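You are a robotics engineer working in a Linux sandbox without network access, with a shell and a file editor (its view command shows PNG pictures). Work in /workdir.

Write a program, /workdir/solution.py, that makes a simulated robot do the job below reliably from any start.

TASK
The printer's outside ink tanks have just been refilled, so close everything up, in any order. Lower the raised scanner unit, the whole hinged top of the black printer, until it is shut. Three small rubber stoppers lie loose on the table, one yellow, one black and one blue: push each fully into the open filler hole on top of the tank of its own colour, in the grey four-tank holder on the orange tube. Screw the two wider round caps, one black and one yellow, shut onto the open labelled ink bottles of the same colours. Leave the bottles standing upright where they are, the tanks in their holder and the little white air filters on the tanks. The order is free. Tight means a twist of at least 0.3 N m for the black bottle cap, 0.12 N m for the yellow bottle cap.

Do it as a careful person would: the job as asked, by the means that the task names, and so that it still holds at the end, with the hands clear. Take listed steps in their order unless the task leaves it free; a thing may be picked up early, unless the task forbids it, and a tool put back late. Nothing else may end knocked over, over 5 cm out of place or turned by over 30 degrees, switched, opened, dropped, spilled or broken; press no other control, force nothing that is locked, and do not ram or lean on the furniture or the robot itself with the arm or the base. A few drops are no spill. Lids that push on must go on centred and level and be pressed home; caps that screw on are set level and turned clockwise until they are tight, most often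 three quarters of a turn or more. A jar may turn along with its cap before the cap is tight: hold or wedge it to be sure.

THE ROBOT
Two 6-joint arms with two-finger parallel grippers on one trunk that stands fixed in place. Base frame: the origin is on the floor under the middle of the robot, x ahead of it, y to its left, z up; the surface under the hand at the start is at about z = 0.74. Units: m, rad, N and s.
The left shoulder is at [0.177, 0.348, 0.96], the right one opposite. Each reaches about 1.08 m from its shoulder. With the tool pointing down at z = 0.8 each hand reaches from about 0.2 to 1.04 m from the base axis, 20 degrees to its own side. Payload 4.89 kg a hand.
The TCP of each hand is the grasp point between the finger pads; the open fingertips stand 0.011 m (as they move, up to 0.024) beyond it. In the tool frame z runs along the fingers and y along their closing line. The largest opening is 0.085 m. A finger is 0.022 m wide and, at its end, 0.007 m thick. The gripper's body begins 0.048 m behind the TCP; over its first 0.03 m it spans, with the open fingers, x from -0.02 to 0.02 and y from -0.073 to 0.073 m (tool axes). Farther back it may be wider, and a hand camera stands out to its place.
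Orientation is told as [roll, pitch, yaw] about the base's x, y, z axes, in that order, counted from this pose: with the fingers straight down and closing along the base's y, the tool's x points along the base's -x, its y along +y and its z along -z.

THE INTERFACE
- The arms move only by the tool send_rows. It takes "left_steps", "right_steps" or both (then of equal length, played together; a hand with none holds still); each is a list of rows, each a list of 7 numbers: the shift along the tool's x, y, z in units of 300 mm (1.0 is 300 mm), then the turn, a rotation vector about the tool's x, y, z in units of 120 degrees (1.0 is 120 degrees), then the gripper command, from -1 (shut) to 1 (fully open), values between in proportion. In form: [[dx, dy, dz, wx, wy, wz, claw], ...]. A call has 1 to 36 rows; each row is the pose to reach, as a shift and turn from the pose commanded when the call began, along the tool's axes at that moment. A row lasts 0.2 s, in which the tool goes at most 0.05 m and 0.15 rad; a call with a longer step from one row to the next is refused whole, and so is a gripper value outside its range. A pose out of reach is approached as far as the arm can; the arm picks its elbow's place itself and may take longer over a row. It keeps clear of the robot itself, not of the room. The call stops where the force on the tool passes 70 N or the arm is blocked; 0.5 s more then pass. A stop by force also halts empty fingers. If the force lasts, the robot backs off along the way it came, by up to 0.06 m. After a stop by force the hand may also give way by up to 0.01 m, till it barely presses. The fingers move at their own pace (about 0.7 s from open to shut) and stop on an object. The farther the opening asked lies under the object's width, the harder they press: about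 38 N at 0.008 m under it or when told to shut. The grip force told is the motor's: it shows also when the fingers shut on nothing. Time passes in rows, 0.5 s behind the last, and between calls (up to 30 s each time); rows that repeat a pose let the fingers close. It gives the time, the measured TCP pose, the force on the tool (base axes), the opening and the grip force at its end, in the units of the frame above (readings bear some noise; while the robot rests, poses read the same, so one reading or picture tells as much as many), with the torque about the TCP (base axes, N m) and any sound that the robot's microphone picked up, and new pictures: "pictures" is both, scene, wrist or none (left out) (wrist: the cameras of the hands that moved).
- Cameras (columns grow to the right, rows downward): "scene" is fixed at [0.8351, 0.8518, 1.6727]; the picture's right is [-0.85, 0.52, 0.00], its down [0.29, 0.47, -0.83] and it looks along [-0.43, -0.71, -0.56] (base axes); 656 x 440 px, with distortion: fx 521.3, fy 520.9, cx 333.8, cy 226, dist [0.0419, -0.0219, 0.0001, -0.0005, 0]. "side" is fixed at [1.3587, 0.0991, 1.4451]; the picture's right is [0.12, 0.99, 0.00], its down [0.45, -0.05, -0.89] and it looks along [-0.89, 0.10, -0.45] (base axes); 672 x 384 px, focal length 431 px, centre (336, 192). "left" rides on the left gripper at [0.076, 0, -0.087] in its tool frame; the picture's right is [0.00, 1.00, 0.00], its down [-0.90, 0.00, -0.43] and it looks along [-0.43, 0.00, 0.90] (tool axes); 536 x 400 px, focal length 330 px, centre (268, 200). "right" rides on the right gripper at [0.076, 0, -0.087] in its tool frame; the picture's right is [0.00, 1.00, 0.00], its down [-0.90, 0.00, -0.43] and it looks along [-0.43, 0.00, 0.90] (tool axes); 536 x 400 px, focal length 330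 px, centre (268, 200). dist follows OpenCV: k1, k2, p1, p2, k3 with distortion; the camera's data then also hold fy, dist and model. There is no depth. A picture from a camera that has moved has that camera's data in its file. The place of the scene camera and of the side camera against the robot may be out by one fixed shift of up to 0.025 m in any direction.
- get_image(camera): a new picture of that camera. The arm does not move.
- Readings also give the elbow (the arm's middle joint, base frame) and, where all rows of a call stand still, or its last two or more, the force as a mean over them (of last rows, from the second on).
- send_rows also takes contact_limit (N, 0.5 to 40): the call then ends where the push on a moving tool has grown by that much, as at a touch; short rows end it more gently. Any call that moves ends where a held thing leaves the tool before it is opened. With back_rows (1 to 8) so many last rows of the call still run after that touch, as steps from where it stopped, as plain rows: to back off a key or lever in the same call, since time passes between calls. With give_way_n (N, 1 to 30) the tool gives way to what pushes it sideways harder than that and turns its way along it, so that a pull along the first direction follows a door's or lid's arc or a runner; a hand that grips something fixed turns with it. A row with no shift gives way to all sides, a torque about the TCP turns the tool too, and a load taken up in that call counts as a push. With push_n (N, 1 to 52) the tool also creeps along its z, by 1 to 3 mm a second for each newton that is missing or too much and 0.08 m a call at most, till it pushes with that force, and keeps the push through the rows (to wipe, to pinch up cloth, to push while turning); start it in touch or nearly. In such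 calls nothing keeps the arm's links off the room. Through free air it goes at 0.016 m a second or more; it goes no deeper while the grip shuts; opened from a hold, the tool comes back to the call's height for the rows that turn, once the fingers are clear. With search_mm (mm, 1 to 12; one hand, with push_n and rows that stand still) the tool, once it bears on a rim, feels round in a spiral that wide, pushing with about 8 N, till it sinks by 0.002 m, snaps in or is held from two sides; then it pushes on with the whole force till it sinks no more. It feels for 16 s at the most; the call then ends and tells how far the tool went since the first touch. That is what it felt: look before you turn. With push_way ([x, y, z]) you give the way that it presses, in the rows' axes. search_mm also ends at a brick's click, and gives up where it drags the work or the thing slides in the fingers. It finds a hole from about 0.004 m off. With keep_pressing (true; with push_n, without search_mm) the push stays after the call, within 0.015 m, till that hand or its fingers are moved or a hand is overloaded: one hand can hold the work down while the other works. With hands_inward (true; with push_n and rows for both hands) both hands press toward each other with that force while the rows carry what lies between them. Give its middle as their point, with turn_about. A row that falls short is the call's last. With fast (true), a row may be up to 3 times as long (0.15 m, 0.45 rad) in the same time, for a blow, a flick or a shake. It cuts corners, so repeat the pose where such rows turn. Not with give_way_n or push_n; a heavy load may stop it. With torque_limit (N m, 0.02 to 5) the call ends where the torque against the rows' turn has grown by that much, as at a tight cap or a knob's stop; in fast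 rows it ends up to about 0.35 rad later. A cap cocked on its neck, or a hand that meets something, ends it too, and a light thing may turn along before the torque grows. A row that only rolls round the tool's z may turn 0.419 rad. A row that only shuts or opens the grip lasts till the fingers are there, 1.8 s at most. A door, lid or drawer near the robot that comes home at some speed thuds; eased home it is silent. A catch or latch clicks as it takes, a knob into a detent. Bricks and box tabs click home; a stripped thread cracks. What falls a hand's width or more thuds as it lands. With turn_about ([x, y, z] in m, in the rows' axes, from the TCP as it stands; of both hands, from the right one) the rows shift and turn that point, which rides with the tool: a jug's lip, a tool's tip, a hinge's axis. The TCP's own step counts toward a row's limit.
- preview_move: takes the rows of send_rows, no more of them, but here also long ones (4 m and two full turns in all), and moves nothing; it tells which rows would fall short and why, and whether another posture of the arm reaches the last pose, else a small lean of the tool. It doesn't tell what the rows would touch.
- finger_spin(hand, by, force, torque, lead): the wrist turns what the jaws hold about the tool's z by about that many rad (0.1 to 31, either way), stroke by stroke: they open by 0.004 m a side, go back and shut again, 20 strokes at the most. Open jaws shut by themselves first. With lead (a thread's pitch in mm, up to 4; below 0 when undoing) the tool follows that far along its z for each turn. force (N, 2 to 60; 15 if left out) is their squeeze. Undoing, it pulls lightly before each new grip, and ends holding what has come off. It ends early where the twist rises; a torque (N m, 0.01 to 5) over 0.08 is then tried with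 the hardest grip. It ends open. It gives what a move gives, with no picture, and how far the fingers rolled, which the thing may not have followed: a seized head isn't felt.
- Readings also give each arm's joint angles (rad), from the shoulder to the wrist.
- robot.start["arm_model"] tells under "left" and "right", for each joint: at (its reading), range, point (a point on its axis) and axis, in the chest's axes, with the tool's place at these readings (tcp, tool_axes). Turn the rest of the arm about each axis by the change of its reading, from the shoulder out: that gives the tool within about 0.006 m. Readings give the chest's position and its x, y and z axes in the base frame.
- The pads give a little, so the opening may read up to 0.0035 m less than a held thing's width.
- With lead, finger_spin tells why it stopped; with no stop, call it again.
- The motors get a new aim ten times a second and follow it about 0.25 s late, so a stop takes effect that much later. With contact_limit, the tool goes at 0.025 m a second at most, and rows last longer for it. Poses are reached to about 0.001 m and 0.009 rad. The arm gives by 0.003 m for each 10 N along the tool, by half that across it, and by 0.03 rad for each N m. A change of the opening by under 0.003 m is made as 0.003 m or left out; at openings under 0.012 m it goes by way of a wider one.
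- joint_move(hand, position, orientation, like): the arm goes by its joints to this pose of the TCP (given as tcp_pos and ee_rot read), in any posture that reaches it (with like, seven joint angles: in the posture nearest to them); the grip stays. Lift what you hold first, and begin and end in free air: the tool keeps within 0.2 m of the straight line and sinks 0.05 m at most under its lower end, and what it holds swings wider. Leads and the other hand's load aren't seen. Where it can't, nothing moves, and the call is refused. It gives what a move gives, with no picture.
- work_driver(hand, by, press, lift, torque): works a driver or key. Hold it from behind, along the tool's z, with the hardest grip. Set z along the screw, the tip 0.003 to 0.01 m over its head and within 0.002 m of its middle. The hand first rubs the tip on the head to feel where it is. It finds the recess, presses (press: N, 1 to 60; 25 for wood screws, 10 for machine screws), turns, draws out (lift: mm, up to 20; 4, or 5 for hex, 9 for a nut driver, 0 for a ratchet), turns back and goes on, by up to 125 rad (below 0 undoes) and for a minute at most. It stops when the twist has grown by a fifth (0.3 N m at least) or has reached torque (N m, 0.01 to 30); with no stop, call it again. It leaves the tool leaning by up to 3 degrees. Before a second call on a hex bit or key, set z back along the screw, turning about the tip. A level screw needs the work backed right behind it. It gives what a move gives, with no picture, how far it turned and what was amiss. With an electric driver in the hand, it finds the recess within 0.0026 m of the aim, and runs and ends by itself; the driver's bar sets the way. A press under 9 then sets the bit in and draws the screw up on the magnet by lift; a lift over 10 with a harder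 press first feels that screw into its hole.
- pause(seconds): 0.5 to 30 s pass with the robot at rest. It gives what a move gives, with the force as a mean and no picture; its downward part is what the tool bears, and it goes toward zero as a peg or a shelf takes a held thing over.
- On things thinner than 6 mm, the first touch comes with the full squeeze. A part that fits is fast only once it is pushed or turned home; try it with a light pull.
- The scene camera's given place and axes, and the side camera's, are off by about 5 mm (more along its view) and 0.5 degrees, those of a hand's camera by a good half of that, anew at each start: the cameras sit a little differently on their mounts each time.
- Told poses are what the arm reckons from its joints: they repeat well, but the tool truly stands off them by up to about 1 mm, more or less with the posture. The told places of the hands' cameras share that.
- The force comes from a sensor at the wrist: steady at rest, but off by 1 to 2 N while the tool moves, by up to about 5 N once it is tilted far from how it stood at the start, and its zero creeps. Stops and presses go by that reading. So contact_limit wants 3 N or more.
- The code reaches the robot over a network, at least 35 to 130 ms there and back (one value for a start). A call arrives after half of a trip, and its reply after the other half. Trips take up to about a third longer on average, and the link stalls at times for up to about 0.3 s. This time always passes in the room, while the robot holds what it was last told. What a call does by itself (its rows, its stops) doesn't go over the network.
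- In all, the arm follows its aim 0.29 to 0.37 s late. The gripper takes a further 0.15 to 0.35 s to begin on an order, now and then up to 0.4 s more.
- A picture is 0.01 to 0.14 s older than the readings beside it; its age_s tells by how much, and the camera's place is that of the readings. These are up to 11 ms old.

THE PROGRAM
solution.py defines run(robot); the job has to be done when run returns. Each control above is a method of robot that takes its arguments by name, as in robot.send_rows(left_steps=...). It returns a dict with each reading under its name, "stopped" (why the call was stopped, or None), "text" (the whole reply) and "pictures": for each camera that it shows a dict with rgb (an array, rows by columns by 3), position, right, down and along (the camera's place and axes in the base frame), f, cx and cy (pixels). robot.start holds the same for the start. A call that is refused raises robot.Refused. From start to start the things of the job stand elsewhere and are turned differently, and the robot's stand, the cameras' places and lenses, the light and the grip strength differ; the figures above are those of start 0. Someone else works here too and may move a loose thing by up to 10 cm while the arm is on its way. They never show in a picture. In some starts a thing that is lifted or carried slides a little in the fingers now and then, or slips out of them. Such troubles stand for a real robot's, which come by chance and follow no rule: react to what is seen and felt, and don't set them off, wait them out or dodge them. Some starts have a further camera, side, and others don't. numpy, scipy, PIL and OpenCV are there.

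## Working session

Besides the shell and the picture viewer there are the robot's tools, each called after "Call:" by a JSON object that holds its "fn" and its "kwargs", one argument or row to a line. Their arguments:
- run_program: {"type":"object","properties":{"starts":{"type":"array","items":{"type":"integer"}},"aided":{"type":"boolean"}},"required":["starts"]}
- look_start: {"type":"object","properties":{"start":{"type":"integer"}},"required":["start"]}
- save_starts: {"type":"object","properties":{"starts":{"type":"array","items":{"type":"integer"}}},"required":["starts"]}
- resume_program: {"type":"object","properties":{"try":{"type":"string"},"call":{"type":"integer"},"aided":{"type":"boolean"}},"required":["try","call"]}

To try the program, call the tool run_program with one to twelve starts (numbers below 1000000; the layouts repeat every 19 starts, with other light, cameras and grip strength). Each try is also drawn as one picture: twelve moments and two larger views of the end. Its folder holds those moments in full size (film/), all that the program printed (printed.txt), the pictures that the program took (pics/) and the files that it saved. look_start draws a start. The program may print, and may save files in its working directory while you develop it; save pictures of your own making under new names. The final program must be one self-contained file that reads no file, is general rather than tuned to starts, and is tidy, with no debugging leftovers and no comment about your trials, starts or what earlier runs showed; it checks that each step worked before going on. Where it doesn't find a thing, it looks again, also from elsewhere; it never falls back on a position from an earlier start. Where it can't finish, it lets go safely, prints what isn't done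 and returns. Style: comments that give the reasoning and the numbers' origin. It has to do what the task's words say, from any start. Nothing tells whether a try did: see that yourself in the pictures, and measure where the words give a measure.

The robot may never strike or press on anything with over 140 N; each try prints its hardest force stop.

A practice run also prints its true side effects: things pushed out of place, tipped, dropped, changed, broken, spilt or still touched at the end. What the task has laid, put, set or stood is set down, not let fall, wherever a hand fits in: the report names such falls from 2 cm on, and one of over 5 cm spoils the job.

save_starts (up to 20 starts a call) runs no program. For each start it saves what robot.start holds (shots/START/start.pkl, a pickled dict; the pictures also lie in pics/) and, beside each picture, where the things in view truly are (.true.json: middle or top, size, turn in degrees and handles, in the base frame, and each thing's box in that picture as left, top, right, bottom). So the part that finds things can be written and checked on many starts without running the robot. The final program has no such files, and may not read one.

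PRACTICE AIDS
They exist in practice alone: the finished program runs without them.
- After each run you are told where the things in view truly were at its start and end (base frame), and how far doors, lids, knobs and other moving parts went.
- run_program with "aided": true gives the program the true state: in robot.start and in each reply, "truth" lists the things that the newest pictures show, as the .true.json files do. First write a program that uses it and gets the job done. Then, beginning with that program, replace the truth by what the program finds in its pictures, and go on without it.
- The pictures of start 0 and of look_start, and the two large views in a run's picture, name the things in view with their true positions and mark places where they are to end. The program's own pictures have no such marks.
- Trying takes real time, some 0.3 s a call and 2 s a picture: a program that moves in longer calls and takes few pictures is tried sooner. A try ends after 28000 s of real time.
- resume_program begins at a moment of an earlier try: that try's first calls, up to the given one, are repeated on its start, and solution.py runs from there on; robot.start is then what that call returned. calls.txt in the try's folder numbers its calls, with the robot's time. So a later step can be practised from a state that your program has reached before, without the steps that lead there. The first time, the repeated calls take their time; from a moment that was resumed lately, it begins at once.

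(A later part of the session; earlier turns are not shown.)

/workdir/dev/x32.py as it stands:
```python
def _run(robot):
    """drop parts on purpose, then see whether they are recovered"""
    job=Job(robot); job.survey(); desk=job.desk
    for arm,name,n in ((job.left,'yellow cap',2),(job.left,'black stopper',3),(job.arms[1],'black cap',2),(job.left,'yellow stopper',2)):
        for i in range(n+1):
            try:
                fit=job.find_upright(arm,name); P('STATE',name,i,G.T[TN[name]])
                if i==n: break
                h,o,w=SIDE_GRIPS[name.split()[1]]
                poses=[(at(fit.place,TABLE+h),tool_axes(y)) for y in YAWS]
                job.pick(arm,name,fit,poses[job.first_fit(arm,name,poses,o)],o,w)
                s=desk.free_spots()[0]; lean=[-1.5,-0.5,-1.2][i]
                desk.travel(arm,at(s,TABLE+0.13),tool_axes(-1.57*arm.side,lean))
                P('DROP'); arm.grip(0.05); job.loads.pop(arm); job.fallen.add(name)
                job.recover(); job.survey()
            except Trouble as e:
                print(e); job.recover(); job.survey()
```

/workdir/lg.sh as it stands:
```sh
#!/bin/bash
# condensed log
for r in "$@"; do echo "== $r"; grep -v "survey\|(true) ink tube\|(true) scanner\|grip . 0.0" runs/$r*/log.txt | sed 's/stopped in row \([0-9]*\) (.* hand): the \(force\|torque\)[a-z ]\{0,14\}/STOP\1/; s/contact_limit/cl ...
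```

```bash
cd /workdir && sed -n 290,560p src/60_job.py; cat dev/hook.py
```

```text
            if not len(usable):
                raise Trouble(f'there is no room over the {colour} tank')
            grasps = [(at(desk.places[name], TABLE + TAB_GRIP) + TAB_OFFSET * heading(fit.angle), tool_axes(fit.angle + sides[i]))
                      for i in usable]
            choice = self.first_fit(arm, name, grasps, TAB_OPEN)
            if choice is not None:
                break
            if last:
                raise Trouble(f'there is no room for the fingers at the {name}')
            self.move_aside(name, arm, fit)
        self.pick(arm, name, fit, grasps[choice], TAB_OPEN, TAB_WIDTH)
        seat, tool = ends[usable[choice]]
        desk.travel(arm, at(seat, CARRY), tool)
        self.check_load(arm, TAB_WIDTH)
        score, seen = find_hole([self.cameras[arm].look()], colour, hole, desk.holder_turn, 0.008)
        if score < 0.3 or np.linalg.norm(seen - hole) > 0.004:
            raise Trouble('the tanks have been moved')
        arm.steer(seat + 0.016 * UP)
        for beside in PROBES[:13]:
            self.check_load(arm, TAB_WIDTH)
            # On the rim it stands 4 to 7 mm higher. In the hole it snaps home at about 10 N.
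            if arm.probe(seat + tool @ beside + 0.011 * UP, 15, 8) < seat[2] + 0.001 or arm.heard('snap'):
                break
        else:
            raise Trouble(f'the {name} does not go into its hole')
        seat = at(arm.place, seat[2])
        arm.push(4, 4)
        # The filter stands 4 mm behind one finger, so they open no more than it takes. They can stick at
        # a change of under 5 mm, though, and would then lift the tank out of its holder.
        for opening in (0.0098, 0.012, TAB_OPEN):
            if arm.grip(opening) > 0.007:
                break
        del self.loads[arm]
        self.loose.remove(name)
        arm.steer(seat + 0.02 * UP)
        self.press_home(colour, seat, tool)

    def press_home(self, colour, seat, tool):
        """Press on the tab with shut fingertips, which also tells how high the stopper stands."""
        arm = self.left
        arm.grip(0)
        arm.lower(seat[2] - 0.004, 25)
        height = arm.place[2] - seat[2]
        arm.lift(CARRY)
        if height < 0:
            self.loose.add(f'{colour} stopper')
            raise Trouble(f'the {colour} stopper is not in its tank')
        if height > 0.0065:
            raise Trouble(f'the {colour} stopper stands too high')

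    def cap(self, colour):
        desk, bottle = self.desk, f'{colour} bottle'
        place = self.place_of(bottle)
        holds = {arm: desk.choose_hold(arm, bottle) for arm in self.arms}
        # Of two equal ways, the arm on the bottle's side is to hold it: its elbow then stays out of the way.
        holder = max(self.arms, key=lambda arm: holds[arm].score + 0.01 * arm.side * place[1])
        screwer = desk.other(holder)
        if f'{colour} cap' in self.loose:
            self.set_cap(screwer, colour, holds[holder].yaw)
        else:
            desk.park(holder)
            self.measure_bottle(screwer, bottle)
        self.tighten(screwer, colour)

    def set_cap(self, arm, colour, yaw):
        """Set a cap level on its bottle's neck."""
        desk, name, bottle = self.desk, f'{colour} cap', f'{colour} bottle'
        for last in (False, True):
            fit = self.find_upright(arm, name)
            self.measure_bottle(arm, bottle)
            grasps = [(at(desk.places[name], TABLE + CAP_GRIP), tool_axes(angle)) for angle in YAWS]
            choice = self.first_fit(arm, name, grasps, CAP_OPEN)
            if choice is not None:
                break
            if last:
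                raise Trouble(f'there is no room for the fingers at the {name}')
            self.move_aside(name, arm, fit)
        self.pick(arm, name, fit, grasps[choice], CAP_OPEN, CAP_WIDTH)
        seat = at(desk.places[bottle], TABLE + CAP_GRIP + CAP_RISE + 0.0035)
        # From 3 cm beyond the bottle the camera sees the neck's ring past the cap.
        desk.travel(arm, at(seat, CARRY) + 0.03 * heading(yaw), tool_axes(yaw))
        self.check_load(arm, CAP_WIDTH)
        score, seen = find_neck([self.cameras[arm].look()], seat[:2], 0.008)
        if score < 0.3 or np.linalg.norm(seen - seat[:2]) > 0.004:
            raise Trouble(f'the {bottle} has been moved')
        # On the neck's rim the cap stands 9 mm higher than seated. As it may have slid in the fingers, the
        # rim is felt first, 4 mm aside along the closing line, the one way in which it cannot slide.
        tool = tool_axes(yaw)
        arm.steer(seat + 0.025 * UP)
        rim = height = arm.probe(seat + 0.004 * tool[:, 1] + 0.019 * UP, 5, 8)
        probes = iter(PROBES)
        while height > max(rim - 0.005, seat[2] + 0.003):
            beside = next(probes, None)
            if beside is None:
                raise Trouble(f'the {name} does not go on its bottle')
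            self.check_load(arm, CAP_WIDTH)
            height = arm.probe(at(seat + tool @ beside, rim + 0.004), 5, 8)
        if height < seat[2] - 0.008:
            raise Trouble(f'the {name} does not meet its bottle')
        # The thread holds it from here on: lifting it would lift the bottle.
        arm.grip(CAP_OPEN)
        del self.loads[arm]
        self.loose.remove(name)
        arm.lift(CARRY)

    def tighten(self, screwer, colour):
        """Screw a started cap home while the other hand keeps the bottle from turning along."""
        desk, holder, bottle = self.desk, self.desk.other(screwer), f'{colour} bottle'
        _, gap, grasp, tool, yaw, wait = desk.choose_hold(holder, bottle)
        if gap < 0.002:
            raise Trouble(f'there is no room to hold the {bottle}')
        stand_off = at(grasp, grasp[2] + 0.012) - 0.05 * np.cross(tool[:, 1], UP)
        seat, begin = at(desk.places[bottle], TABLE + CAP_GRIP + CAP_RISE), tool_axes(yaw)
        desk.travel(screwer, wait, tool_axes(0), CAP_OPEN)
        desk.travel(holder, stand_off, tool, BOTTLE_OPEN)
        try:
            if holder.steer(grasp, contact_limit=8):
                raise Trouble(f'the fingers met something at the {bottle}')
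            holder.grip(BOTTLE_WIDTH + 0.009)   # the last bit is then slow, and the bottle is not knocked
            if abs(holder.grip(0) - BOTTLE_WIDTH) > 0.005:
                raise Trouble(f'the fingers did not get hold of the {bottle}')
            desk.travel(screwer, seat + 0.025 * UP, begin, CAP_OPEN, [bottle])
            if screwer.steer(seat, contact_limit=8):
                raise Trouble(f'the fingers met something over the {colour} cap')
            self.screw(screwer, colour, begin)
        finally:
            if screwer.place[2] < CARRY:
                screwer.grip(CAP_OPEN)
                screwer.lift(CARRY)
            holder.grip(BOTTLE_OPEN)
            holder.move(stand_off, shift=0.025)
            desk.travel(screwer, wait, tool_axes(0))
            desk.park(holder)

    def screw(self, arm, colour, begin):
        """Turn clockwise, stroke by stroke, until the twist that is read at rest is the one wanted."""
        turned = 0
        while turned < 4 * np.pi:
            if abs(arm.grip(0) - CAP_WIDTH) > 0.002:
                self.loose.add(f'{colour} cap')
                raise Trouble(f'the {colour} cap is not on its bottle')
            arm.move(rest=3)
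            zero = arm.torque[2]
            push = {'push_n': 6} if turned == 0 else {}   # until the thread has taken
            # Slowly, since a stop comes 0.3 s late and the seat is stiff (1.4 N m per rad for the black cap).
            arm.follow([(arm.aim_place, turn(-angle * UP) @ begin) for angle in np.linspace(0, STROKE, 29)[1:]], torque_limit=0.06, **push)
            while True:
                arm.move(rest=3)
                stroke, twist = -turn_of(arm.tool @ begin.T)[2], arm.torque[2] - zero
                if twist >= TWIST[colour]:
                    if turned + stroke < np.pi:
                        raise Trouble(f'the {colour} cap binds before it is down')
                    return
                if stroke > STROKE - 0.05 + 0.5 * (twist > 0.05):
                    break
                arm.move(tool=turn(-0.04 * UP) @ arm.aim_tool)
            turned += stroke
            arm.grip(CAP_OPEN)
            arm.aim_place, arm.aim_tool = arm.place, arm.tool
            arm.follow(arm.sweep((arm.aim_place, arm.aim_tool), (arm.aim_place, begin)))
        raise Trouble(f'the {colour} cap does not get tight')

    def shut_scanner(self):
        """Press the scanner unit down along its hinge's arc with shut fingertips."""
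        desk, arm, tool = self.desk, self.left, tool_axes(0, 0.75)
        desk.park(self.arms[1])
        views, plate = [], None
        for x, y in ((0.47, 0.12), (0.47, 0.38), (0.42, 0.25), (0.42, 0.5), (0.42, 0.0)):
            desk.travel(arm, [x, y, TABLE + 0.59], tool_axes(0, 0.6), WIDE)
            views.append(self.cameras[arm].look())
            plate = find_name_plate(views)
            if plate is not None:
                break
        else:
            raise Trouble('the raised scanner unit is not to be seen')
        rise = plate[2] - HINGE_HEIGHT
        hinge = np.array([plate[0] + np.sqrt(PLATE_RADIUS ** 2 - rise ** 2), plate[1], HINGE_HEIGHT])
        raised = np.arcsin(rise / PLATE_RADIUS) - PLATE_ANGLE

        def over_lid(angle):
            return hinge + turn([0, angle, 0]) @ [-0.29, 0, 0.06] - 0.024 * tool[:, 2]

        before = plate + [-0.08, 0, 0.16]
        try:
            if arm.move(before, tool, opening=0) or arm.move(over_lid(raised + 0.1), shift=0.03):
                raise Trouble('the hand did not get over the scanner unit')
            arc = [(over_lid(angle), tool) for angle in np.linspace(raised + 0.1, -0.06, 30)]
            touched = arm.follow(arc, contact_limit=12)
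            miss = arm.place[2] - over_lid(0)[2]
            if not touched or abs(miss) > 0.008:
                raise Trouble(f'the scanner unit does not bear the hand where it would when shut ({miss:+.3f} m)')
        finally:
            arm.lift(TABLE + 0.3)
            arm.move(before)
            arm.move([0.45, before[1], TABLE + 0.55])

    def recover(self):
        """Get both hands empty and out of the way; what has moved or fallen is then looked for afresh."""
        self.surveyed = False
        for arm in self.arms:
            if arm in self.loads:
                self.fallen.add(self.loads[arm][0])
                if arm.opening > 0.0015:
                    self.set_down(arm)
            self.loads.pop(arm, None)
            arm.lift(CARRY)


OPEN_END = {'black': 0.33, 'yellow': 0.6}
FINGERTIP = 0.024
TIP_LEAN = np.radians(62)
SIDE_GRIPS = {'cap': (CAP_GRIP, CAP_OPEN, CAP_WIDTH), 'stopper': (FLANGE_GRIP, FLANGE_OPEN, FLANGE_WIDTH)}
RESTS = {'cap': np.radians([(0, 0), (90, 0)]), 'stopper': np.radians([(0, 0), (145, 0), (78, 0), (78, 90), (78, 180), (78, 270)])}


def tips_down(lean):
    return FINGERTIP * np.cos(lean) + 0.011 * abs(np.sin(lean))


VANTAGES = ((0.33, (0.13, 0.40)), (0.27, (0.0, 0.24)), (0.42, (0.06, 0.5)))
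LENS = np.array([0.076, 0.0, -0.087])
TANKS = [f'{colour} tank' for colour in TANK_CORNERS]
YAWS = np.radians(sorted(range(-165, 181, 15), key=abs))
# Where a held thing is tried, in the tool frame, if it lands on the rim. A cap drops on from 1.3 mm off, so
# the tries lie 1.9 mm apart in a honeycomb, which is longest along x: that is the way it can slide in the fingers.
PROBES = sorted((0.0019 * np.array([i + j % 2 / 2, 0.87 * j, 0]) for i in range(-4, 4) for j in (-1, 0, 1)),
                key=lambda beside: np.hypot(beside[0], 1.1 * beside[1]))
HINGE_HEIGHT = TABLE + 0.146
PLATE_RADIUS = 0.329
PLATE_ANGLE = 0.11


def run(robot):
    job = Job(robot)
    steps = {'the blue stopper': lambda: job.plug('cyan'),
             'the black stopper': lambda: job.plug('black'),
             'the yellow stopper': lambda: job.plug('yellow'),
             'the black cap': lambda: job.cap('black'),
             'the yellow cap': lambda: job.cap('yellow'),
             'the scanner unit': job.shut_scanner}
    for _ in range(5):
        for what, step in list(steps.items()):
            try:
                if not job.surveyed:
                    job.survey()
                step()
                del steps[what]
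            except (Trouble, robot.Refused) as trouble:
                print(f'{what}: {trouble}')
                try:
                    job.recover()
                except (Trouble, robot.Refused) as trouble:
                    print(f'while letting go: {trouble}')
    for arm in job.arms:
        try:
            job.desk.park(arm)
        except (Trouble, robot.Refused) as trouble:
            print(f'while clearing the hands: {trouble}')
    print('Not done: ' + ', '.join(steps) if steps else 'All done.')


import pickle, traceback, time, sys
np.set_printoptions(precision=4,suppress=True,linewidth=220)
TN={'cyan stopper':'cyan tank stopper','yellow stopper':'yellow tank stopper','black stopper':'black tank stopper','black cap':'black bottle cap','yellow cap':'yellow bottle cap',
 'black bottle':'black ink bottle','yellow bottle':'yellow ink bottle','cyan tank':'cyan ink tank','yellow tank':'yellow ink tank','black tank':'black ink tank','magenta tank':'magenta ink tank'}
class G: T={}; n=0; calls=0; job=None; log=open('log.txt','w'); views=[]
def P(*a): print('%6.1f #%d'%(G.job.left.readings['clock'],G.calls),*a,file=G.log,flush=True)
def mm(v): return (np.asarray(v)*1000).round(1).tolist()
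def err(name):
    t=G.T.get(TN[name]); p=G.job.desk.places.get(name)
    return (name,None if p is None else p.round(4).tolist(),'err',mm(p-t['centre'][:2]) if t and p is not None else '')
def wrap(owner,name,after,before=None):
    f=owner[name] if isinstance(owner,dict) else getattr(owner,name)
    def g(*a,**k):
        if before: before(*a,**k)
        r=f(*a,**k)
        if after: after(r,*a,**k)
        return r
    if isinstance(owner,dict): owner[name]=g
    else: setattr(owner,name,g)
def setjob(r,s,robot):
    G.job=s
    for t in robot.start.get('truth',[]): G.T[t['name']]=t
    def pic(o,camera):
        G.calls+=1
        for t in o.get('truth',[]):
            old=G.T.get(t['name'])
            if old and 'filter' not in t['name'] and (np.linalg.norm(np.subtract(old['centre'],t['centre']))>0.004 or abs((old.get('tilt') or 0)-(t.get('tilt') or 0))>2): P('   (true)',t['name'],t['centre'],'tilt',t.get('tilt'),t.get('foot_top_z'))
            G.T[t['name']]=t
        a=s.arms[HANDS.index(camera)]; G.n+=1
        pickle.dump(dict(pic={k:(cv2.imencode('.png',v)[1] if k=='rgb' else v) for k,v in o['pictures'][camera].items()},st={k:v for k,v in a.readings.items() if k not in('pictures','arm_model')},truth=o.get('truth'),mount=s.cameras[a].mount),open('x_%03d.pkl'%G.calls,'wb'))
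        for arm,(name,*_) in s.loads.items():
            t=[t for t in o.get('truth',[]) if t['name']==TN[name]]
            if t: P('   in hand',name,mm(arm.tool.T@(t[0]['centre']-arm.place)),'tilt',t[0].get('tilt'))
    wrap(robot,'get_image',pic)
    def sent(o,**k): G.calls+=1
    wrap(robot,'send_rows',sent)
wrap(Job,'__init__',setjob)
wrap(Job,'survey',lambda r,s:P('survey',{n:(err(n)[3] or err(n)[1]) for n in s.desk.places if 'tank' not in n or 'cyan' in n},round(s.desk.holder_turn,3)))
wrap(Job,'map_desk',lambda r,s,v:r or P('doubt',len(v),sorted(s.desk.places)))
wrap(Job,'measure_loose',lambda r,s,a,n:P('measured',a.hand,*err(n),'angle %.0f tilt %.0f'%(np.degrees(r[0].angle),np.degrees(r[1])),'mount',mm(s.cameras[a].mount)))
wrap(Job,'measure_tanks',lambda r,s:P('tanks',[err(n)[3] or err(n)[1] for n in TANKS],'turn %.3f'%s.desk.holder_turn,G.holes[-4:]))
wrap(Job,'measure_bottle',lambda r,s,a,n:P('bottle',a.hand,*err(n)))
wrap(Camera,'fit',lambda r,s,si,k,p,a=None:P('  fit',len(si),'cost %.2f miss %.2f'%(r.cost,r.miss*1000),'shift',mm(r.place-p),'angle %.0f'%np.degrees(r.angle)))
G.holes=[]
def hole(r,v,c,near,*a):
    G.holes.append(round(float(r[0]),2))
    if len(v)==1: P('  hole %.2f'%r[0],mm(r[1]-near))
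wrap(globals(),'find_hole',hole)
wrap(globals(),'find_neck',lambda r,v,near,w,step=0,capped=0:step or P('  neck',len(v),'%.2f'%r[0],mm(r[1]-near)))
wrap(globals(),'find_name_plate',lambda r,v:P('  plate',r))
for n in ('plug','cap','shut_scanner','move_aside','tip_up','set_down','recover','tighten','pick'): wrap(Job,n,None,lambda s,*a,n=n,**k:P(n.upper(),k or '',*[getattr(x,'hand',x) for x in a if isinstance(x,(str,Arm))]))
def followed(r,a,poses,opening=None,**k):
    heard=[l for l in a.readings['text'].split('\n') if 'heard' in l]
    for l in a.readings['text'].split('\n'):
        if 'out of reach' in l: P('   SHORT',l)
    if k or r or heard: P('    ',a.hand[0],k,a.place,'yaw %.2f'%a.read('ee_rot')[2],'F',a.force,'Tz',a.torque[2],'op',a.opening,(r or '')[:52],*heard)
    elif sys._getframe(3).f_code.co_name=='screw' and len(poses)>3 and a.opening<0.03: P('       yaw %.2f Tz %.2f'%(a.read('ee_rot')[2],a.torque[2]),a.force)
wrap(Arm,'follow',followed)
wrap(Arm,'grip',lambda r,a,o:P('     grip',a.hand[0],o,'->',r,a.place,a.force))
def trouble(s,*a): P('TROUBLE',*a)
Trouble.__init__=trouble
_run=run
def run(robot):
    t=time.time()
    try: _run(robot)
    except Exception: traceback.print_exc(file=G.log); G.log.flush(); print(traceback.format_exc()[-600:])
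    P('end; real %.0f s, cpu %.0f s, %d pictures'%(time.time()-t,time.process_time(),G.n))
wrap(globals(),'end_brightness',lambda r,v,m,a:P('  end %.2f'%r,a.round(1)))
```

```bash
cd /workdir && cat src/*.py dev/hook.py dev/x32.py > solution.py && python -m py_compile solution.py
```

```text
(no output)
```

Call:
{"fn": "run_program", "kwargs": {
  "starts": [12],
  "aided": true
}}

```text
start 12: the program ran to its end; ended at 1311 s after 746 calls; force stops 0; side effects: black tank/cap on the floor; picture: runs/031_start12/film.png
truly, at the start (base frame, m): scanner unit middle [1.054, 0.189, 0.987], turned to 31.3 degrees (shut 0.0, open 50.0); cyan tank stopper middle [0.43, -0.1, 0.748], turned -90.0 degrees; cyan ink tank middle [0.652, -0.102, 0.782], turned -90.0 degrees; yellow tank stopper middle [0.47, -0.03, 0.748], turned -90.0 degrees; yellow ink tank middle [0.608, -0.058, 0.782], turned -90.0 degrees; black tank stopper middle [0.49, -0.16, 0.748], turned -90.0 degrees; black ink tank middle [0.608, -0.102, 0.782], turned -90.0 degrees; black ink bottle middle [0.399, -0.408, 0.801], turned -47.0 degrees; yellow ink bottle middle [0.556, 0.336, 0.801], turned -4.0 degrees; spray bottle trigger middle [0.655, 0.537, 0.965], turned to -0.0 degrees (shut 0.0, open 20.0)
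truly, at the end (base frame, m): scanner unit middle [1.054, 0.189, 0.987], turned to 31.3 degrees (shut 0.0, open 50.0); cyan tank stopper middle [0.43, -0.1, 0.748], turned -90.0 degrees; cyan ink tank middle [0.652, -0.102, 0.782], turned -90.0 degrees; yellow tank stopper middle [0.484, -0.027, 0.749], turned 162.0 degrees; yellow ink tank middle [0.608, -0.058, 0.782], turned -90.0 degrees; black tank stopper middle [0.537, -0.051, 0.009], turned 83.0 degrees; black ink tank middle [0.608, -0.102, 0.782], turned -90.0 degrees; black ink bottle middle [0.399, -0.408, 0.801], turned -47.0 degrees; yellow ink bottle middle [0.556, 0.336, 0.801], turned -4.0 degrees; spray bottle trigger middle [0.655, 0.537, 0.965], turned to -0.0 degrees (shut 0.0, open 20.0)
truly, parts that move: scanner unit turns from 0 (shut) to 50 (open) degrees: 31.3 at the start, 31.3 to 31.3 on the way, 31.3 at the end; spray bottle trigger turns from 0 (shut) to 20 (open) degrees: -0 at the start, -0 to -0 on the way, -0 at the end; start key slides from 0 (shut) to 1 (open) mm: -0 at the start, -0 to -0 on the way, -0 at the end; stop key slides from 0 (shut) to 1 (open) mm: -0 at the start, -0 to -0 on the way, -0 at the end
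the yellow cap does not stand up
the yellow cap does not stand up
the black stopper is not where it was seen
the left hand did not get to [0.43  0.061 0.92 ]: stopped in row 20 (left hand): the held thing left the tool; the commanded pose is now the measured one
there is no room for the fingers at the black cap
there is no room for the fingers at the black cap
what was taken for the yellow stopper has another shape
```

```bash
cd /workdir; ./lg.sh 031 | grep -v "  fit \|grip\|     [lr] {" | head -150
```

```text
== 031
 28.1 #18 fit 3 cost 1.39 miss 0.25 shift [1.8, -0.4] angle -12
 28.1 #18 measured left yellow cap [0.4093, 0.1009] err [-0.7, 0.9] angle -12 tilt 0 mount [-1.7, -0.1, -1.4, -0.0, -1.7, 0.0]
 28.1 #18 STATE yellow cap 0 {'name': 'yellow bottle cap', 'centre': [0.41, 0.1, 0.748], 'size': [0.024, 0.024, 0.016], 'yaw': -90.0, 'tilt': 0, 'foot_top_z': [0.74, 0.75
 28.1 #18 PICK left yellow cap
 31.6 #20 fit 1 cost 0.60 miss 0.40 shift [0.2, 0.0] angle -12
 34.5 #22 l {'cl': 7} [0.4093 0.1008 0.767 ] yaw 0.00 F [0.7 0.1 0.7] Tz 0.01 op 0.0364 
 41.5 #25 DROP
 42.9 #26 l {} [0.4106 0. 0.87 ] yaw -1.60 F [0.4 0.4 0.6] Tz 0.08 op 0.0504 heard: thud
 42.9 #26 RECOVER 
 65.6 #39 (true) yellow bottle cap [0.409, 0.185, 0.748] tilt 180 [0.74, 0.756]
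 79.6 #49 fit 6 cost 6.27 miss 0.37 shift [0.2, 0.1] angle 11
 79.6 #49 fit 6 cost 11.80 miss 1.21 shift [0.4, 0.2] angle -23
 79.6 #49 end 0.54 [0. 0. 1.]
 79.6 #49 measured left yellow cap [0.408, 0.1857] err [-1.0, 0.7] angle 11 tilt 180 mount [-1.4, -0.2, -2.4, -0.1, -1.4, 0.9]
 79.6 #49 TIP_UP left yellow cap
 79.6 #49 PICK left yellow cap
 86.1 #51 fit 1 cost 0.58 miss 0.39 shift [0.7, 0.3] angle 11
 88.8 #53 l {'cl': 7} [0.3997 0.186 0.767 ] yaw 0.00 F [ 0.2 -0.8 0.8] Tz 0.06 op 0.036 
 91.5 #55 SET_DOWN {'tipped': True} left
 99.2 #58 l {'cl': 6} [0.41 0.0206 0.7649] yaw 1.57 F [0.1 1.3 1.8] Tz -0.02 op 0.0227 STOP1
 104.7 #62 (true) yellow bottle cap [0.412, 0.007, 0.752] tilt 90 [0.738, 0.766]
 118.6 #72 fit 6 cost 14.39 miss 1.77 shift [2.0, 9.7] angle 3
 118.6 #72 fit 6 cost 3.39 miss 0.30 shift [2.1, 7.8] angle -90
 118.6 #72 end 0.46 [-0. -1. 0.]
 118.6 #72 end 0.54 [ 0. 1. -0.]
 118.6 #72 measured left yellow cap [0.4121, 0.0078] err [0.1, 0.8] angle -90 tilt 90 mount [-1.4, -0.2, -2.4, -0.1, -1.4, 0.9]
 118.6 #72 TIP_UP left yellow cap
 118.6 #72 PICK left yellow cap
 125.8 #75 fit 1 cost 0.78 miss 0.47 shift [0.2, -0.4] angle -90
 128.5 #77 l {'cl': 7} [0.4125 0.0159 0.7671] yaw -1.57 F [0.2 0.8 0.9] Tz 0.0 op 0.036 
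 131.4 #79 SET_DOWN {'tipped': True} left
 141.9 #83 l {'cl': 6} [0.4104 0.0199 0.7606] yaw 1.57 F [0.7 1.2 1.4] Tz -0.04 op 0.0238 STOP1
 147.3 #87 (true) yellow bottle cap [0.41, 0.007, 0.748] tilt 180 [0.74, 0.756]
 161.2 #97 fit 6 cost 4.18 miss 0.27 shift [-0.4, 8.4] angle 12
 161.2 #97 fit 6 cost 13.06 miss 1.47 shift [-0.3, 8.0] angle -59
 161.2 #97 end 0.51 [0. 0. 1.]
 161.2 #97 measured left yellow cap [0.4096, 0.0084] err [-0.4, 1.4] angle 12 tilt 180 mount [-1.5, -0.2, -2.7, -0.2, -0.6, 1.4]
 161.2 #97 TIP_UP left yellow cap
 161.2 #97 PICK left yellow cap
 165.3 #99 fit 1 cost 0.50 miss 0.30 shift [0.7, -0.1] angle 12
 168.0 #101 l {'cl': 7} [0.4014 0.0087 0.7676] yaw 0.01 F [ 0.1 -0.6 0.6] Tz 0.08 op 0.036 
 171.0 #103 SET_DOWN {'tipped': True} left
 178.7 #106 l {'cl': 6} [0.4098 0.0214 0.7646] yaw 1.57 F [0.7 1.8 2.4] Tz -0.05 op 0.023 STOP1
 184.1 #110 (true) yellow bottle cap [0.407, 0.006, 0.752] tilt 90 [0.74, 0.764]
 198.1 #120 fit 6 cost 14.24 miss 1.71 shift [-3.7, 8.8] angle -9
 198.1 #120 fit 6 cost 3.12 miss 0.29 shift [-3.5, 7.0] angle -90
 198.1 #120 end 0.45 [ 0. -1. 0.]
 198.1 #120 end 0.53 [-0. 1. -0.]
 198.1 #120 measured left yellow cap [0.4065, 0.007] err [-0.5, 1.0] angle -90 tilt 90 mount [-1.5, -0.2, -2.7, -0.2, -0.6, 1.4]
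 198.1 #120 TIP_UP left yellow cap
 198.1 #120 PICK left yellow cap
 205.2 #123 fit 1 cost 0.71 miss 0.37 shift [0.1, -0.3] angle -90
 208.0 #125 l {'cl': 7} [0.4065 0.0155 0.7675] yaw -1.56 F [0.3 0.1 1.2] Tz 0.01 op 0.0364 
 210.7 #127 SET_DOWN {'tipped': True} left
 221.1 #131 l {'cl': 6} [0.4101 0.0216 0.7604] yaw 1.58 F [0.4 1.5 2. ] Tz -0.03 op 0.023 STOP1
 226.5 #135 (true) yellow bottle cap [0.41, 0.007, 0.748] tilt 180 [0.74, 0.756]
 240.5 #145 fit 6 cost 4.00 miss 0.31 shift [-1.0, 8.5] angle 10
 240.5 #145 fit 6 cost 13.02 miss 1.31 shift [-0.5, 7.6] angle -50
 240.5 #145 end 0.51 [0. 0. 1.]
 240.5 #145 measured left yellow cap [0.409, 0.0085] err [-1.0, 1.5] angle 10 tilt 180 mount [-1.6, -0.2, -3.0, -0.2, 0.2, 1.5]
 240.5 #145 TIP_UP left yellow cap
 240.5 #145 PICK left yellow cap
 244.6 #147 fit 1 cost 0.44 miss 0.31 shift [0.8, -0.3] angle 10
 247.3 #149 l {'cl': 7} [0.401 0.0087 0.7665] yaw 0.00 F [ 0.1 -1. 0.1] Tz 0.07 op 0.0364 
 250.3 #151 SET_DOWN {'tipped': True} left
 258.1 #154 l {'cl': 6} [0.4101 0.0216 0.7648] yaw 1.57 F [-0.2 1.5 2.2] Tz 0.08 op 0.023 STOP1
 263.7 #158 (true) yellow bottle cap [0.409, 0.009, 0.752] tilt 90 [0.738, 0.766]
 277.7 #168 fit 6 cost 14.29 miss 1.70 shift [-2.1, 11.2] angle 14
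 277.7 #168 fit 6 cost 3.20 miss 0.31 shift [-2.0, 9.5] angle -90
 277.7 #168 end 0.44 [-0. -1. 0.]
 277.7 #168 end 0.52 [ 0. 1. -0.]
 277.7 #168 measured left yellow cap [0.408, 0.0095] err [-1.0, 0.5] angle -90 tilt 90 mount [-1.6, -0.2, -3.0, -0.2, 0.2, 1.5]
 277.7 #168 TIP_UP left yellow cap
 277.7 #168 PICK left yellow cap
 284.8 #171 fit 1 cost 0.68 miss 0.46 shift [0.3, -0.4] angle -90
 287.7 #173 l {'cl': 7} [0.4082 0.0179 0.7669] yaw -1.57 F [-0.3 0.4 0.1] Tz 0.05 op 0.0364 
 290.4 #175 SET_DOWN {'tipped': True} left
 301.0 #179 l {'cl': 6} [0.4101 0.0203 0.7603] yaw 1.57 F [0.6 1.5 0.8] Tz -0.03 op 0.0238 STOP1
 303.7 #181 TROUBLE the yellow cap does not stand up
 303.7 #181 RECOVER 
 325.7 #194 (true) yellow bottle cap [0.41, 0.007, 0.748] tilt 180 [0.74, 0.756]
 339.6 #204 fit 6 cost 3.56 miss 0.30 shift [0.3, 0.4] angle 10
 339.6 #204 fit 6 cost 12.97 miss 1.47 shift [0.4, 0.0] angle -51
 339.6 #204 end 0.53 [0. 0. 1.]
 339.6 #204 measured left yellow cap [0.4097, 0.0083] err [-0.3, 1.3] angle 10 tilt 180 mount [-1.7, -0.2, -3.2, -0.3, 0.7, 1.3]
 339.6 #204 TIP_UP left yellow cap
 339.6 #204 PICK left yellow cap
 346.9 #207 fit 1 cost 0.54 miss 0.32 shift [0.6, 0.2] angle 10
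 349.7 #209 l {'cl': 7} [0.4018 0.0086 0.7677] yaw 0.00 F [ 0.6 -0.1 0.2] Tz 0.04 op 0.036 
 352.6 #211 SET_DOWN {'tipped': True} left
 360.4 #214 l {'cl': 6} [ 0.4093 -0.0082 0.7645] yaw 1.57 F [0.1 0.8 2.2] Tz 0.03 op 0.0227 STOP1
 366.0 #218 (true) yellow bottle cap [0.412, -0.022, 0.752] tilt 90 [0.74, 0.764]
 379.9 #228 fit 6 cost 14.50 miss 1.78 shift [1.6, 9.9] angle 11
 379.9 #228 fit 6 cost 2.77 miss 0.29 shift [1.7, 8.3] angle -90
 379.9 #228 end 0.44 [-0. -1. 0.]
 379.9 #228 end 0.46 [ 0. 1. -0.]
 379.9 #228 measured left yellow cap [0.4117, -0.0217] err [-0.3, 0.3] angle -90 tilt 90 mount [-1.7, -0.2, -3.2, -0.3, 0.7, 1.3]
 379.9 #228 TIP_UP left yellow cap
 379.9 #228 PICK left yellow cap
 387.0 #231 fit 1 cost 0.66 miss 0.39 shift [0.0, -0.6] angle -90
 389.7 #233 l {'cl': 7} [ 0.411 -0.0138 0.7669] yaw -1.57 F [ 0.1 -1.4 0.1] Tz 0.02 op 0.036 
 392.6 #235 SET_DOWN {'tipped': True} left
 403.1 #239 l {'cl': 6} [ 0.4096 -0.0088 0.7603] yaw 1.57 F [1. 1.2 1.6] Tz -0.05 op 0.0238 STOP1
 408.7 #243 (true) yellow bottle cap [0.41, -0.023, 0.748] tilt 180 [0.74, 0.756]
 422.6 #253 fit 6 cost 3.93 miss 0.29 shift [-0.5, 8.4] angle 9
 422.6 #253 fit 6 cost 13.20 miss 1.51 shift [-0.1, 8.2] angle -51
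 422.6 #253 end 0.49 [0. 0. 1.]
 422.6 #253 measured left yellow cap [0.4095, -0.0216] err [-0.5, 1.4] angle 9 tilt 180 mount [-1.9, -0.2, -3.2, -0.3, 1.4, 1.7]
 422.6 #253 TIP_UP left yellow cap
 422.6 #253 PICK left yellow cap
 427.0 #255 fit 1 cost 0.54 miss 0.38 shift [0.5, -0.2] angle 9
 429.7 #257 l {'cl': 7} [ 0.4015 -0.021 0.7665] yaw 0.00 F [ 1. -0.6 0.4] Tz 0.06 op 0.036 
 432.4 #259 SET_DOWN {'tipped': True} left
 440.3 #262 l {'cl': 6} [ 0.4101 -0.0091 0.7644] yaw 1.57 F [1. 1.7 2.3] Tz -0.04 op 0.023 STOP1
 445.9 #266 (true) yellow bottle cap [0.404, -0.022, 0.752] tilt 90 [0.736, 0.768]
 459.9 #276 fit 6 cost 14.50 miss 1.79 shift [-6.3, 10.1] angle -12
 459.9 #276 fit 6 cost 3.48 miss 0.30 shift [-6.1, 8.3] angle -90
 459.9 #276 end 0.45 [-0. -1. 0.]
 459.9 #276 end 0.45 [ 0. 1. -0.]
 459.9 #276 measured left yellow cap [0.4039, -0.0217] err [-0.1, 0.3] angle -90 tilt 90 mount [-1.9, -0.2, -3.2, -0.3, 1.4, 1.7]
 459.9 #276 TIP_UP left yellow cap
 459.9 #276 PICK left yellow cap
 466.9 #279 fit 1 cost 0.73 miss 0.46 shift [0.1, -0.3] angle -90
 469.6 #281 l {'cl': 7} [ 0.4042 -0.0136 0.7672] yaw -1.58 F [0.4 0.6 0. ] Tz 0.03 op 0.0356 
 472.6 #283 SET_DOWN {'tipped': True} left
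 483.1 #287 l {'cl': 6} [ 0.4105 -0.0098 0.7605] yaw 1.57 F [1.2 1.4 1.1] Tz -0.1 op 0.023 STOP1
 488.7 #291 (true) yellow bottle cap [0.411, -0.025, 0.748] tilt 180 [0.74, 0.756]
 502.7 #301 fit 6 cost 4.29 miss 0.33 shift [-0.1, 6.5] angle 11
 502.7 #301 fit 6 cost 12.90 miss 1.45 shift [0.3, 6.0] angle -51
 502.7 #301 end 0.49 [0. 0. 1.]
 502.7 #301 measured left yellow cap [0.4099, -0.0235] err [-1.1, 1.5] angle 11 tilt 180 mount [-2.0, -0.2, -3.4, -0.2, 2.1, 1.3]
 502.7 #301 TIP_UP left yellow cap
 502.7 #301 PICK left yellow cap
 507.1 #303 fit 1 cost 0.46 miss 0.30 shift [1.0, 0.1] angle 11
 509.8 #305 l {'cl': 7} [ 0.4016 -0.0243 0.7669] yaw 0.00 F [ 0.1 -0.3 0.4] Tz 0.03 op 0.0364 
 512.7 #307 SET_DOWN {'tipped': True} left
 520.6 #310 l {'cl': 6} [ 0.41 -0.0089 0.7646] yaw 1.57 F [0.6 1. 2.7] Tz 0.0 op 0.0238 STOP1
 526.2 #314 (true) yellow bottle cap [0.409, -0.023, 0.752] tilt 90 [0.735, 0.768]
 540.2 #324 fit 6 cost 14.74 miss 1.74 shift [-1.7, 8.9] angle -10
 540.2 #324 fit 6 cost 2.96 miss 0.28 shift [-1.6, 7.5] angle -90
 540.2 #324 end 0.44 [-0. -1. 0.]
 540.2 #324 end 0.47 [ 0. 1. -0.]
 540.2 #324 measured left yellow cap [0.4084, -0.0225] err [-0.6, 0.5] angle -90 tilt 90 mount [-2.0, -0.2, -3.4, -0.2, 2.1, 1.3]
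 540.2 #324 TIP_UP left yellow cap
 540.2 #324 PICK left yellow cap
 547.5 #327 fit 1 cost 0.65 miss 0.47 shift [0.1, -0.5] angle -90
 550.1 #329 l {'cl': 7} [ 0.4083 -0.015 0.7679] yaw -1.57 F [0.7 0.3 1. ] Tz -0.02 op 0.0364 
 553.1 #331 SET_DOWN {'tipped': True} left
 563.6 #335 l {'cl': 6} [ 0.4102 -0.008 0.7602] yaw 1.57 F [1.4 1.2 1.5] Tz -0.14 op 0.0238 STOP1
```

```bash
cd /workdir && ./lg.sh 031 | grep -v "grip\|     [lr] {" | awk '$1>590' | cut -c1-150 | head -170
```

```text
== 031
 593.2 #352 (true) yellow bottle cap [0.411, -0.02, 0.748] tilt 180 [0.74, 0.756]
 597.4 #354 fit 3 cost 2.23 miss 0.36 shift [-0.5, 0.7] angle -140
 597.4 #354 measured left black stopper [0.4895, -0.159] err [-0.5, 1.0] angle -140 tilt 0 mount [-2.1, -0.2, -3.4, -0.2, 2.3, 1.3]
 597.4 #354 STATE black stopper 0 {'name': 'black tank stopper', 'centre': [0.49, -0.16, 0.748], 'size': [0.018, 0.018, 0.017], 'yaw': -90.0, 'tilt': 
 597.4 #354 PICK left black stopper
 600.7 #356 fit 1 cost 1.56 miss 0.18 shift [0.9, -0.0] angle -140
 603.4 #358 l {'cl': 7} [ 0.4898 -0.1594 0.7676] yaw 0.00 F [-0.5 -0.2 0.4] Tz 0.04 op 0.0302 
 610.6 #361 DROP
 612.3 #362 l {} [0.4299 0.0392 0.8699] yaw -1.51 F [ 1.7 -1.4 1.3] Tz 0.26 op 0.0504 heard: thud
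 612.3 #362 RECOVER 
 617.6 #365 (true) black tank stopper [0.399, 0.05, 0.745] tilt 145 [0.731, 0.76]
 644.3 #380 fit 3 cost 2.86 miss 0.71 shift [0.9, 1.1] angle -140
 644.3 #380 fit 3 cost 1.54 miss 0.30 shift [1.0, 0.9] angle -145
 644.3 #380 fit 3 cost 4.66 miss 0.81 shift [1.6, -1.1] angle 133
 644.3 #380 fit 3 cost 4.57 miss 0.98 shift [1.1, 2.1] angle -117
 644.3 #380 fit 3 cost 3.90 miss 0.78 shift [0.8, 0.7] angle -139
 644.3 #380 fit 3 cost 4.91 miss 0.76 shift [1.7, -0.9] angle 141
 644.3 #380 measured left black stopper [0.3984, 0.0511] err [-0.6, 1.1] angle -145 tilt 145 mount [-2.1, -0.2, -3.4, -0.2, 2.3, 1.3]
 644.3 #380 TIP_UP left black stopper
 644.3 #380 PICK left black stopper
 655.0 #383 fit 1 cost 0.20 miss 0.14 shift [-0.4, -0.9] angle -145
 657.8 #385 l {'cl': 7} [0.4003 0.0529 0.7648] yaw -2.52 F [ 0.6 0. -0.7] Tz 0.02 op 0.0295 
 660.5 #387 SET_DOWN {'tipped': True} left
 672.5 #391 l {'cl': 6} [0.4297 0.0615 0.7605] yaw 1.57 F [1.3 0.6 0.1] Tz -0.12 op 0.0166 STOP1
 678.1 #395 (true) black tank stopper [0.426, 0.059, 0.748] tilt 0 [0.74, 0.757]
 686.5 #399 TROUBLE the black stopper is not where it was seen
 686.5 #399 RECOVER 
 720.1 #418 fit 3 cost 0.94 miss 0.23 shift [0.3, 0.1] angle 132
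 720.1 #418 fit 3 cost 2.49 miss 0.26 shift [0.8, 0.9] angle -143
 720.1 #418 fit 3 cost 4.59 miss 0.94 shift [1.5, -1.0] angle 135
 720.1 #418 fit 3 cost 4.70 miss 0.81 shift [-1.1, -0.8] angle 25
 720.1 #418 fit 3 cost 4.74 miss 0.88 shift [1.5, -0.8] angle 139
 720.1 #418 fit 3 cost 4.88 miss 0.96 shift [1.0, 1.8] angle -107
 720.1 #418 measured left black stopper [0.4248, 0.0596] err [-1.2, 0.6] angle 132 tilt 0 mount [-2.2, -0.2, -3.3, -0.3, 2.5, 1.2]
 720.1 #418 STATE black stopper 2 {'name': 'black tank stopper', 'centre': [0.426, 0.059, 0.748], 'size': [0.018, 0.018, 0.017], 'yaw': -179.0, 'tilt'
 720.1 #418 PICK left black stopper
 726.1 #420 fit 1 cost 0.04 miss 0.07 shift [0.8, 0.1] angle 132
 728.8 #422 l {'cl': 7} [0.425 0.0594 0.7682] yaw 0.01 F [ 0. -0.7 0.4] Tz 0.05 op 0.0295 
 735.8 #425 DROP
 737.1 #426 l {} [0.43 0.0395 0.8707] yaw -1.57 F [ 0.5 -0.4 0.9] Tz 0.1 op 0.05 heard: thud
 737.1 #426 RECOVER 
 742.2 #429 (true) black tank stopper [0.414, 0.132, 0.745] tilt 145 [0.731, 0.76]
 768.6 #444 fit 3 cost 3.37 miss 0.73 shift [1.1, 0.1] angle 131
 768.6 #444 fit 3 cost 1.38 miss 0.23 shift [1.3, 0.5] angle -150
 768.6 #444 fit 3 cost 4.49 miss 1.06 shift [1.9, -1.0] angle 140
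 768.6 #444 fit 3 cost 4.87 miss 1.02 shift [0.2, 1.9] angle -83
 768.6 #444 fit 3 cost 4.32 miss 0.79 shift [0.6, 0.2] angle -152
 768.6 #444 fit 3 cost 4.90 miss 1.09 shift [1.9, -1.0] angle 141
 768.6 #444 measured left black stopper [0.4133, 0.133] err [-0.7, 1.0] angle -150 tilt 145 mount [-2.2, -0.2, -3.3, -0.3, 2.5, 1.2]
 768.6 #444 TIP_UP left black stopper
 768.6 #444 PICK left black stopper
 779.3 #447 fit 1 cost 0.24 miss 0.14 shift [-0.4, -0.5] angle -150
 782.0 #449 l {'cl': 7} [0.4161 0.1354 0.7655] yaw -2.62 F [-0.3 -1.1 0.2] Tz 0.04 op 0.0302 
 784.8 #451 SET_DOWN {'tipped': True} left
 789.9 #452 l {} [0.4247 0.0916 0.92 ] yaw -0.13 F [ 0.3 0.2 -0.2] Tz 0.02 op 0.0 stopped in row 20 (left hand): the held thing left t heard: thud
 789.9 #452 TROUBLE the left hand did not get to [0.43 0.061 0.92 ]: stopped in row 20 (left hand): the held thing left the tool; the commanded pose i
 789.9 #452 RECOVER 
 792.4 #453 l {} [0.3292 0.1296 1.24 ] yaw 0.00 F [ 0.7 -0.1 -0.5] Tz 0.01 op 0.0853 heard: thud
 792.4 #454 (true) black tank stopper [0.537, -0.051, 0.009] tilt 50 [-0.006, 0.024]
 801.5 #461 doubt 4 ['black bottle', 'black cap', 'black stopper', 'black tank', 'cyan stopper', 'cyan tank', 'magenta tank', 'yellow bottle', 'yellow
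 818.0 #471 doubt 8 ['black bottle', 'black cap', 'black stopper', 'black tank', 'cyan stopper', 'cyan tank', 'magenta tank', 'yellow bottle', 'yellow
 836.2 #481 doubt 12 ['black bottle', 'black cap', 'black stopper', 'black tank', 'cyan stopper', 'cyan tank', 'magenta tank', 'yellow bottle', 'yello
 848.8 #487 fit 3 cost 1.63 miss 0.24 shift [-0.0, 0.1] angle 10
 848.8 #487 measured right black cap [0.431, -0.2797] err [1.0, 0.3] angle 10 tilt 0 mount [1.3, 0.5, -0.8, -0.5, 1.2, -0.2]
 848.8 #487 STATE black cap 0 {'name': 'black bottle cap', 'centre': [0.43, -0.28, 0.748], 'size': [0.024, 0.024, 0.016], 'yaw': -90.0, 'tilt': 0, 'fo
 848.8 #487 PICK right black cap
 852.6 #489 fit 1 cost 0.87 miss 0.55 shift [0.5, -0.0] angle 10
 855.5 #491 r {'cl': 7} [ 0.431 -0.2795 0.7657] yaw -0.00 F [0.3 0.4 0.3] Tz 0.01 op 0.0356 
 862.5 #494 DROP
 864.0 #495 r {} [0.43 0.0403 0.8683] yaw 1.48 F [ 1.7 -2.8 -1.9] Tz -0.19 op 0.0504 heard: thud
 864.0 #495 RECOVER 
 881.4 #506 doubt 4 ['black bottle', 'black cap', 'black tank', 'cyan stopper', 'cyan tank', 'magenta tank', 'yellow bottle', 'yellow cap', 'yellow st
 897.6 #516 doubt 8 ['black bottle', 'black cap', 'black tank', 'cyan stopper', 'cyan tank', 'magenta tank', 'yellow bottle', 'yellow cap', 'yellow st
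 915.5 #526 doubt 12 ['black bottle', 'black cap', 'black tank', 'cyan stopper', 'cyan tank', 'magenta tank', 'yellow bottle', 'yellow cap', 'yellow s
 925.2 #529 (true) black bottle cap [0.436, -0.043, 0.748] tilt 180 [0.74, 0.756]
 939.3 #539 fit 6 cost 7.37 miss 0.26 shift [2.7, -0.3] angle -11
 939.3 #539 fit 6 cost 14.69 miss 1.52 shift [2.3, 0.2] angle 46
 939.3 #539 end 0.19 [0. 0. 1.]
 939.3 #539 measured right black cap [0.4373, -0.0427] err [1.3, 0.3] angle -11 tilt 180 mount [0.7, 0.6, -0.1, -0.8, 2.6, 1.3]
 939.3 #539 TIP_UP right black cap
 939.3 #539 TROUBLE there is no room for the fingers at the black cap
 939.3 #539 RECOVER 
 959.5 #551 doubt 4 ['black bottle', 'black cap', 'black tank', 'cyan stopper', 'cyan tank', 'magenta tank', 'yellow bottle', 'yellow cap', 'yellow st
 975.9 #561 doubt 8 ['black bottle', 'black cap', 'black tank', 'cyan stopper', 'cyan tank', 'magenta tank', 'yellow bottle', 'yellow cap', 'yellow st
 994.1 #571 doubt 12 ['black bottle', 'black cap', 'black tank', 'cyan stopper', 'cyan tank', 'magenta tank', 'yellow bottle', 'yellow cap', 'yellow s
1017.9 #584 fit 5 cost 4.32 miss 0.17 shift [2.9, -0.2] angle -10
1017.9 #584 fit 5 cost 11.62 miss 1.50 shift [1.5, -0.7] angle -148
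1017.9 #584 end 0.17 [0. 0. 1.]
1017.9 #584 measured right black cap [0.4373, -0.0426] err [1.3, 0.4] angle -10 tilt 180 mount [0.6, 0.7, -0.3, -0.9, 3.3, 1.9]
1017.9 #584 TIP_UP right black cap
1017.9 #584 TROUBLE there is no room for the fingers at the black cap
1017.9 #584 RECOVER 
1037.9 #596 doubt 4 ['black bottle', 'black cap', 'black tank', 'cyan stopper', 'cyan tank', 'magenta tank', 'yellow bottle', 'yellow cap', 'yellow st
1054.3 #606 doubt 8 ['black bottle', 'black cap', 'black tank', 'cyan stopper', 'cyan tank', 'magenta tank', 'yellow bottle', 'yellow cap', 'yellow st
1072.4 #616 doubt 12 ['black bottle', 'black cap', 'black tank', 'cyan stopper', 'cyan tank', 'magenta tank', 'yellow bottle', 'yellow cap', 'yellow s
1092.2 #624 fit 3 cost 2.69 miss 0.35 shift [1.5, -0.5] angle 132
1092.2 #624 measured left yellow stopper [0.4695, -0.0291] err [-0.5, 0.9] angle 132 tilt 0 mount [-2.2, -0.2, -3.3, -0.4, 2.6, 1.1]
1092.2 #624 STATE yellow stopper 0 {'name': 'yellow tank stopper', 'centre': [0.47, -0.03, 0.748], 'size': [0.018, 0.018, 0.017], 'yaw': -90.0, 'tilt'
1092.2 #624 PICK left yellow stopper
1095.3 #626 fit 1 cost 0.23 miss 0.16 shift [0.5, 0.3] angle 132
1098.0 #628 l {'cl': 7} [ 0.4695 -0.0292 0.7674] yaw 0.26 F [ 0.2 -0.6 0.4] Tz 0.06 op 0.0295 
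1105.2 #631 DROP
1106.7 #632 l {} [0.4296 0.04 0.87 ] yaw -1.56 F [ 0.5 -0.6 1. ] Tz 0.11 op 0.0504 heard: thud
1106.7 #632 RECOVER 
1112.0 #635 (true) yellow tank stopper [0.466, 0.142, 0.748] tilt 0 [0.74, 0.757]
1121.2 #642 doubt 4 ['black bottle', 'black cap', 'black tank', 'cyan stopper', 'cyan tank', 'magenta tank', 'yellow bottle', 'yellow cap', 'yellow st
1137.5 #652 doubt 8 ['black bottle', 'black cap', 'black tank', 'cyan stopper', 'cyan tank', 'magenta tank', 'yellow bottle', 'yellow cap', 'yellow st
1155.8 #662 doubt 12 ['black bottle', 'black cap', 'black stopper', 'black tank', 'cyan stopper', 'cyan tank', 'magenta tank', 'yellow bottle', 'yello
1175.2 #670 fit 3 cost 1.68 miss 0.31 shift [1.8, 0.0] angle 70
1175.2 #670 fit 3 cost 2.75 miss 0.31 shift [1.3, -0.3] angle 59
1175.2 #670 fit 3 cost 4.27 miss 0.71 shift [3.4, -0.6] angle 142
1175.2 #670 fit 3 cost 4.61 miss 0.91 shift [0.3, -0.3] angle 27
1175.2 #670 fit 3 cost 4.27 miss 0.92 shift [1.7, 0.5] angle -3
1175.2 #670 fit 3 cost 4.48 miss 0.82 shift [0.2, -0.1] angle 29
1175.2 #670 measured left yellow stopper [0.465, 0.1436] err [-1.0, 1.6] angle 70 tilt 0 mount [-2.3, -0.2, -3.3, -0.4, 2.8, 1.1]
1175.2 #670 STATE yellow stopper 1 {'name': 'yellow tank stopper', 'centre': [0.466, 0.142, 0.748], 'size': [0.018, 0.018, 0.017], 'yaw': -154.0, 'til
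1175.2 #670 PICK left yellow stopper
1181.8 #672 fit 1 cost 0.14 miss 0.13 shift [0.8, 0.0] angle 70
1184.5 #674 l {'cl': 7} [0.4646 0.1441 0.7682] yaw 0.00 F [ 0.5 -0.5 -0.4] Tz 0.07 op 0.0299 
1190.9 #677 DROP
1192.4 #678 l {} [0.4299 0.0406 0.8704] yaw -1.57 F [ 0.3 -0.1 0.3] Tz 0.09 op 0.0504 heard: thud
1192.4 #678 RECOVER 
1196.9 #681 (true) yellow tank stopper [0.484, -0.027, 0.749] tilt 50 [0.733, 0.764]
1206.1 #688 doubt 4 ['black bottle', 'black cap', 'black tank', 'cyan stopper', 'cyan tank', 'magenta tank', 'yellow bottle', 'yellow cap', 'yellow st
1222.4 #698 doubt 8 ['black bottle', 'black cap', 'black tank', 'cyan stopper', 'cyan tank', 'magenta tank', 'yellow bottle', 'yellow cap', 'yellow st
1240.9 #708 doubt 12 ['black bottle', 'black cap', 'black tank', 'cyan stopper', 'cyan tank', 'magenta tank', 'yellow bottle', 'yellow cap', 'yellow s
1260.3 #716 fit 3 cost 4.31 miss 1.03 shift [0.3, 0.1] angle 58
1260.3 #716 fit 3 cost 4.24 miss 0.60 shift [1.0, 0.7] angle -135
1260.3 #716 fit 3 cost 4.67 miss 0.88 shift [1.2, 1.9] angle -101
1260.3 #716 fit 3 cost 4.33 miss 0.90 shift [0.7, 1.8] angle -99
1260.3 #716 fit 3 cost 4.16 miss 1.02 shift [0.9, 0.3] angle -138
1260.3 #716 fit 3 cost 4.95 miss 1.07 shift [1.2, 0.2] angle -178
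1260.3 #716 TROUBLE what was taken for the yellow stopper has another shape
1260.3 #716 RECOVER 
1276.4 #726 doubt 4 ['black bottle', 'black cap', 'black tank', 'cyan stopper', 'cyan tank', 'magenta tank', 'yellow bottle', 'yellow cap', 'yellow st
1292.9 #736 doubt 8 ['black bottle', 'black cap', 'black tank', 'cyan stopper', 'cyan tank', 'magenta tank', 'yellow bottle', 'yellow cap', 'yellow st
1311.2 #746 doubt 12 ['black bottle', 'black cap', 'black tank', 'cyan stopper', 'cyan tank', 'magenta tank', 'yellow bottle', 'yellow cap', 'yellow s
1311.2 #746 end; real 1712 s, cpu 127 s, 246 pictures
```

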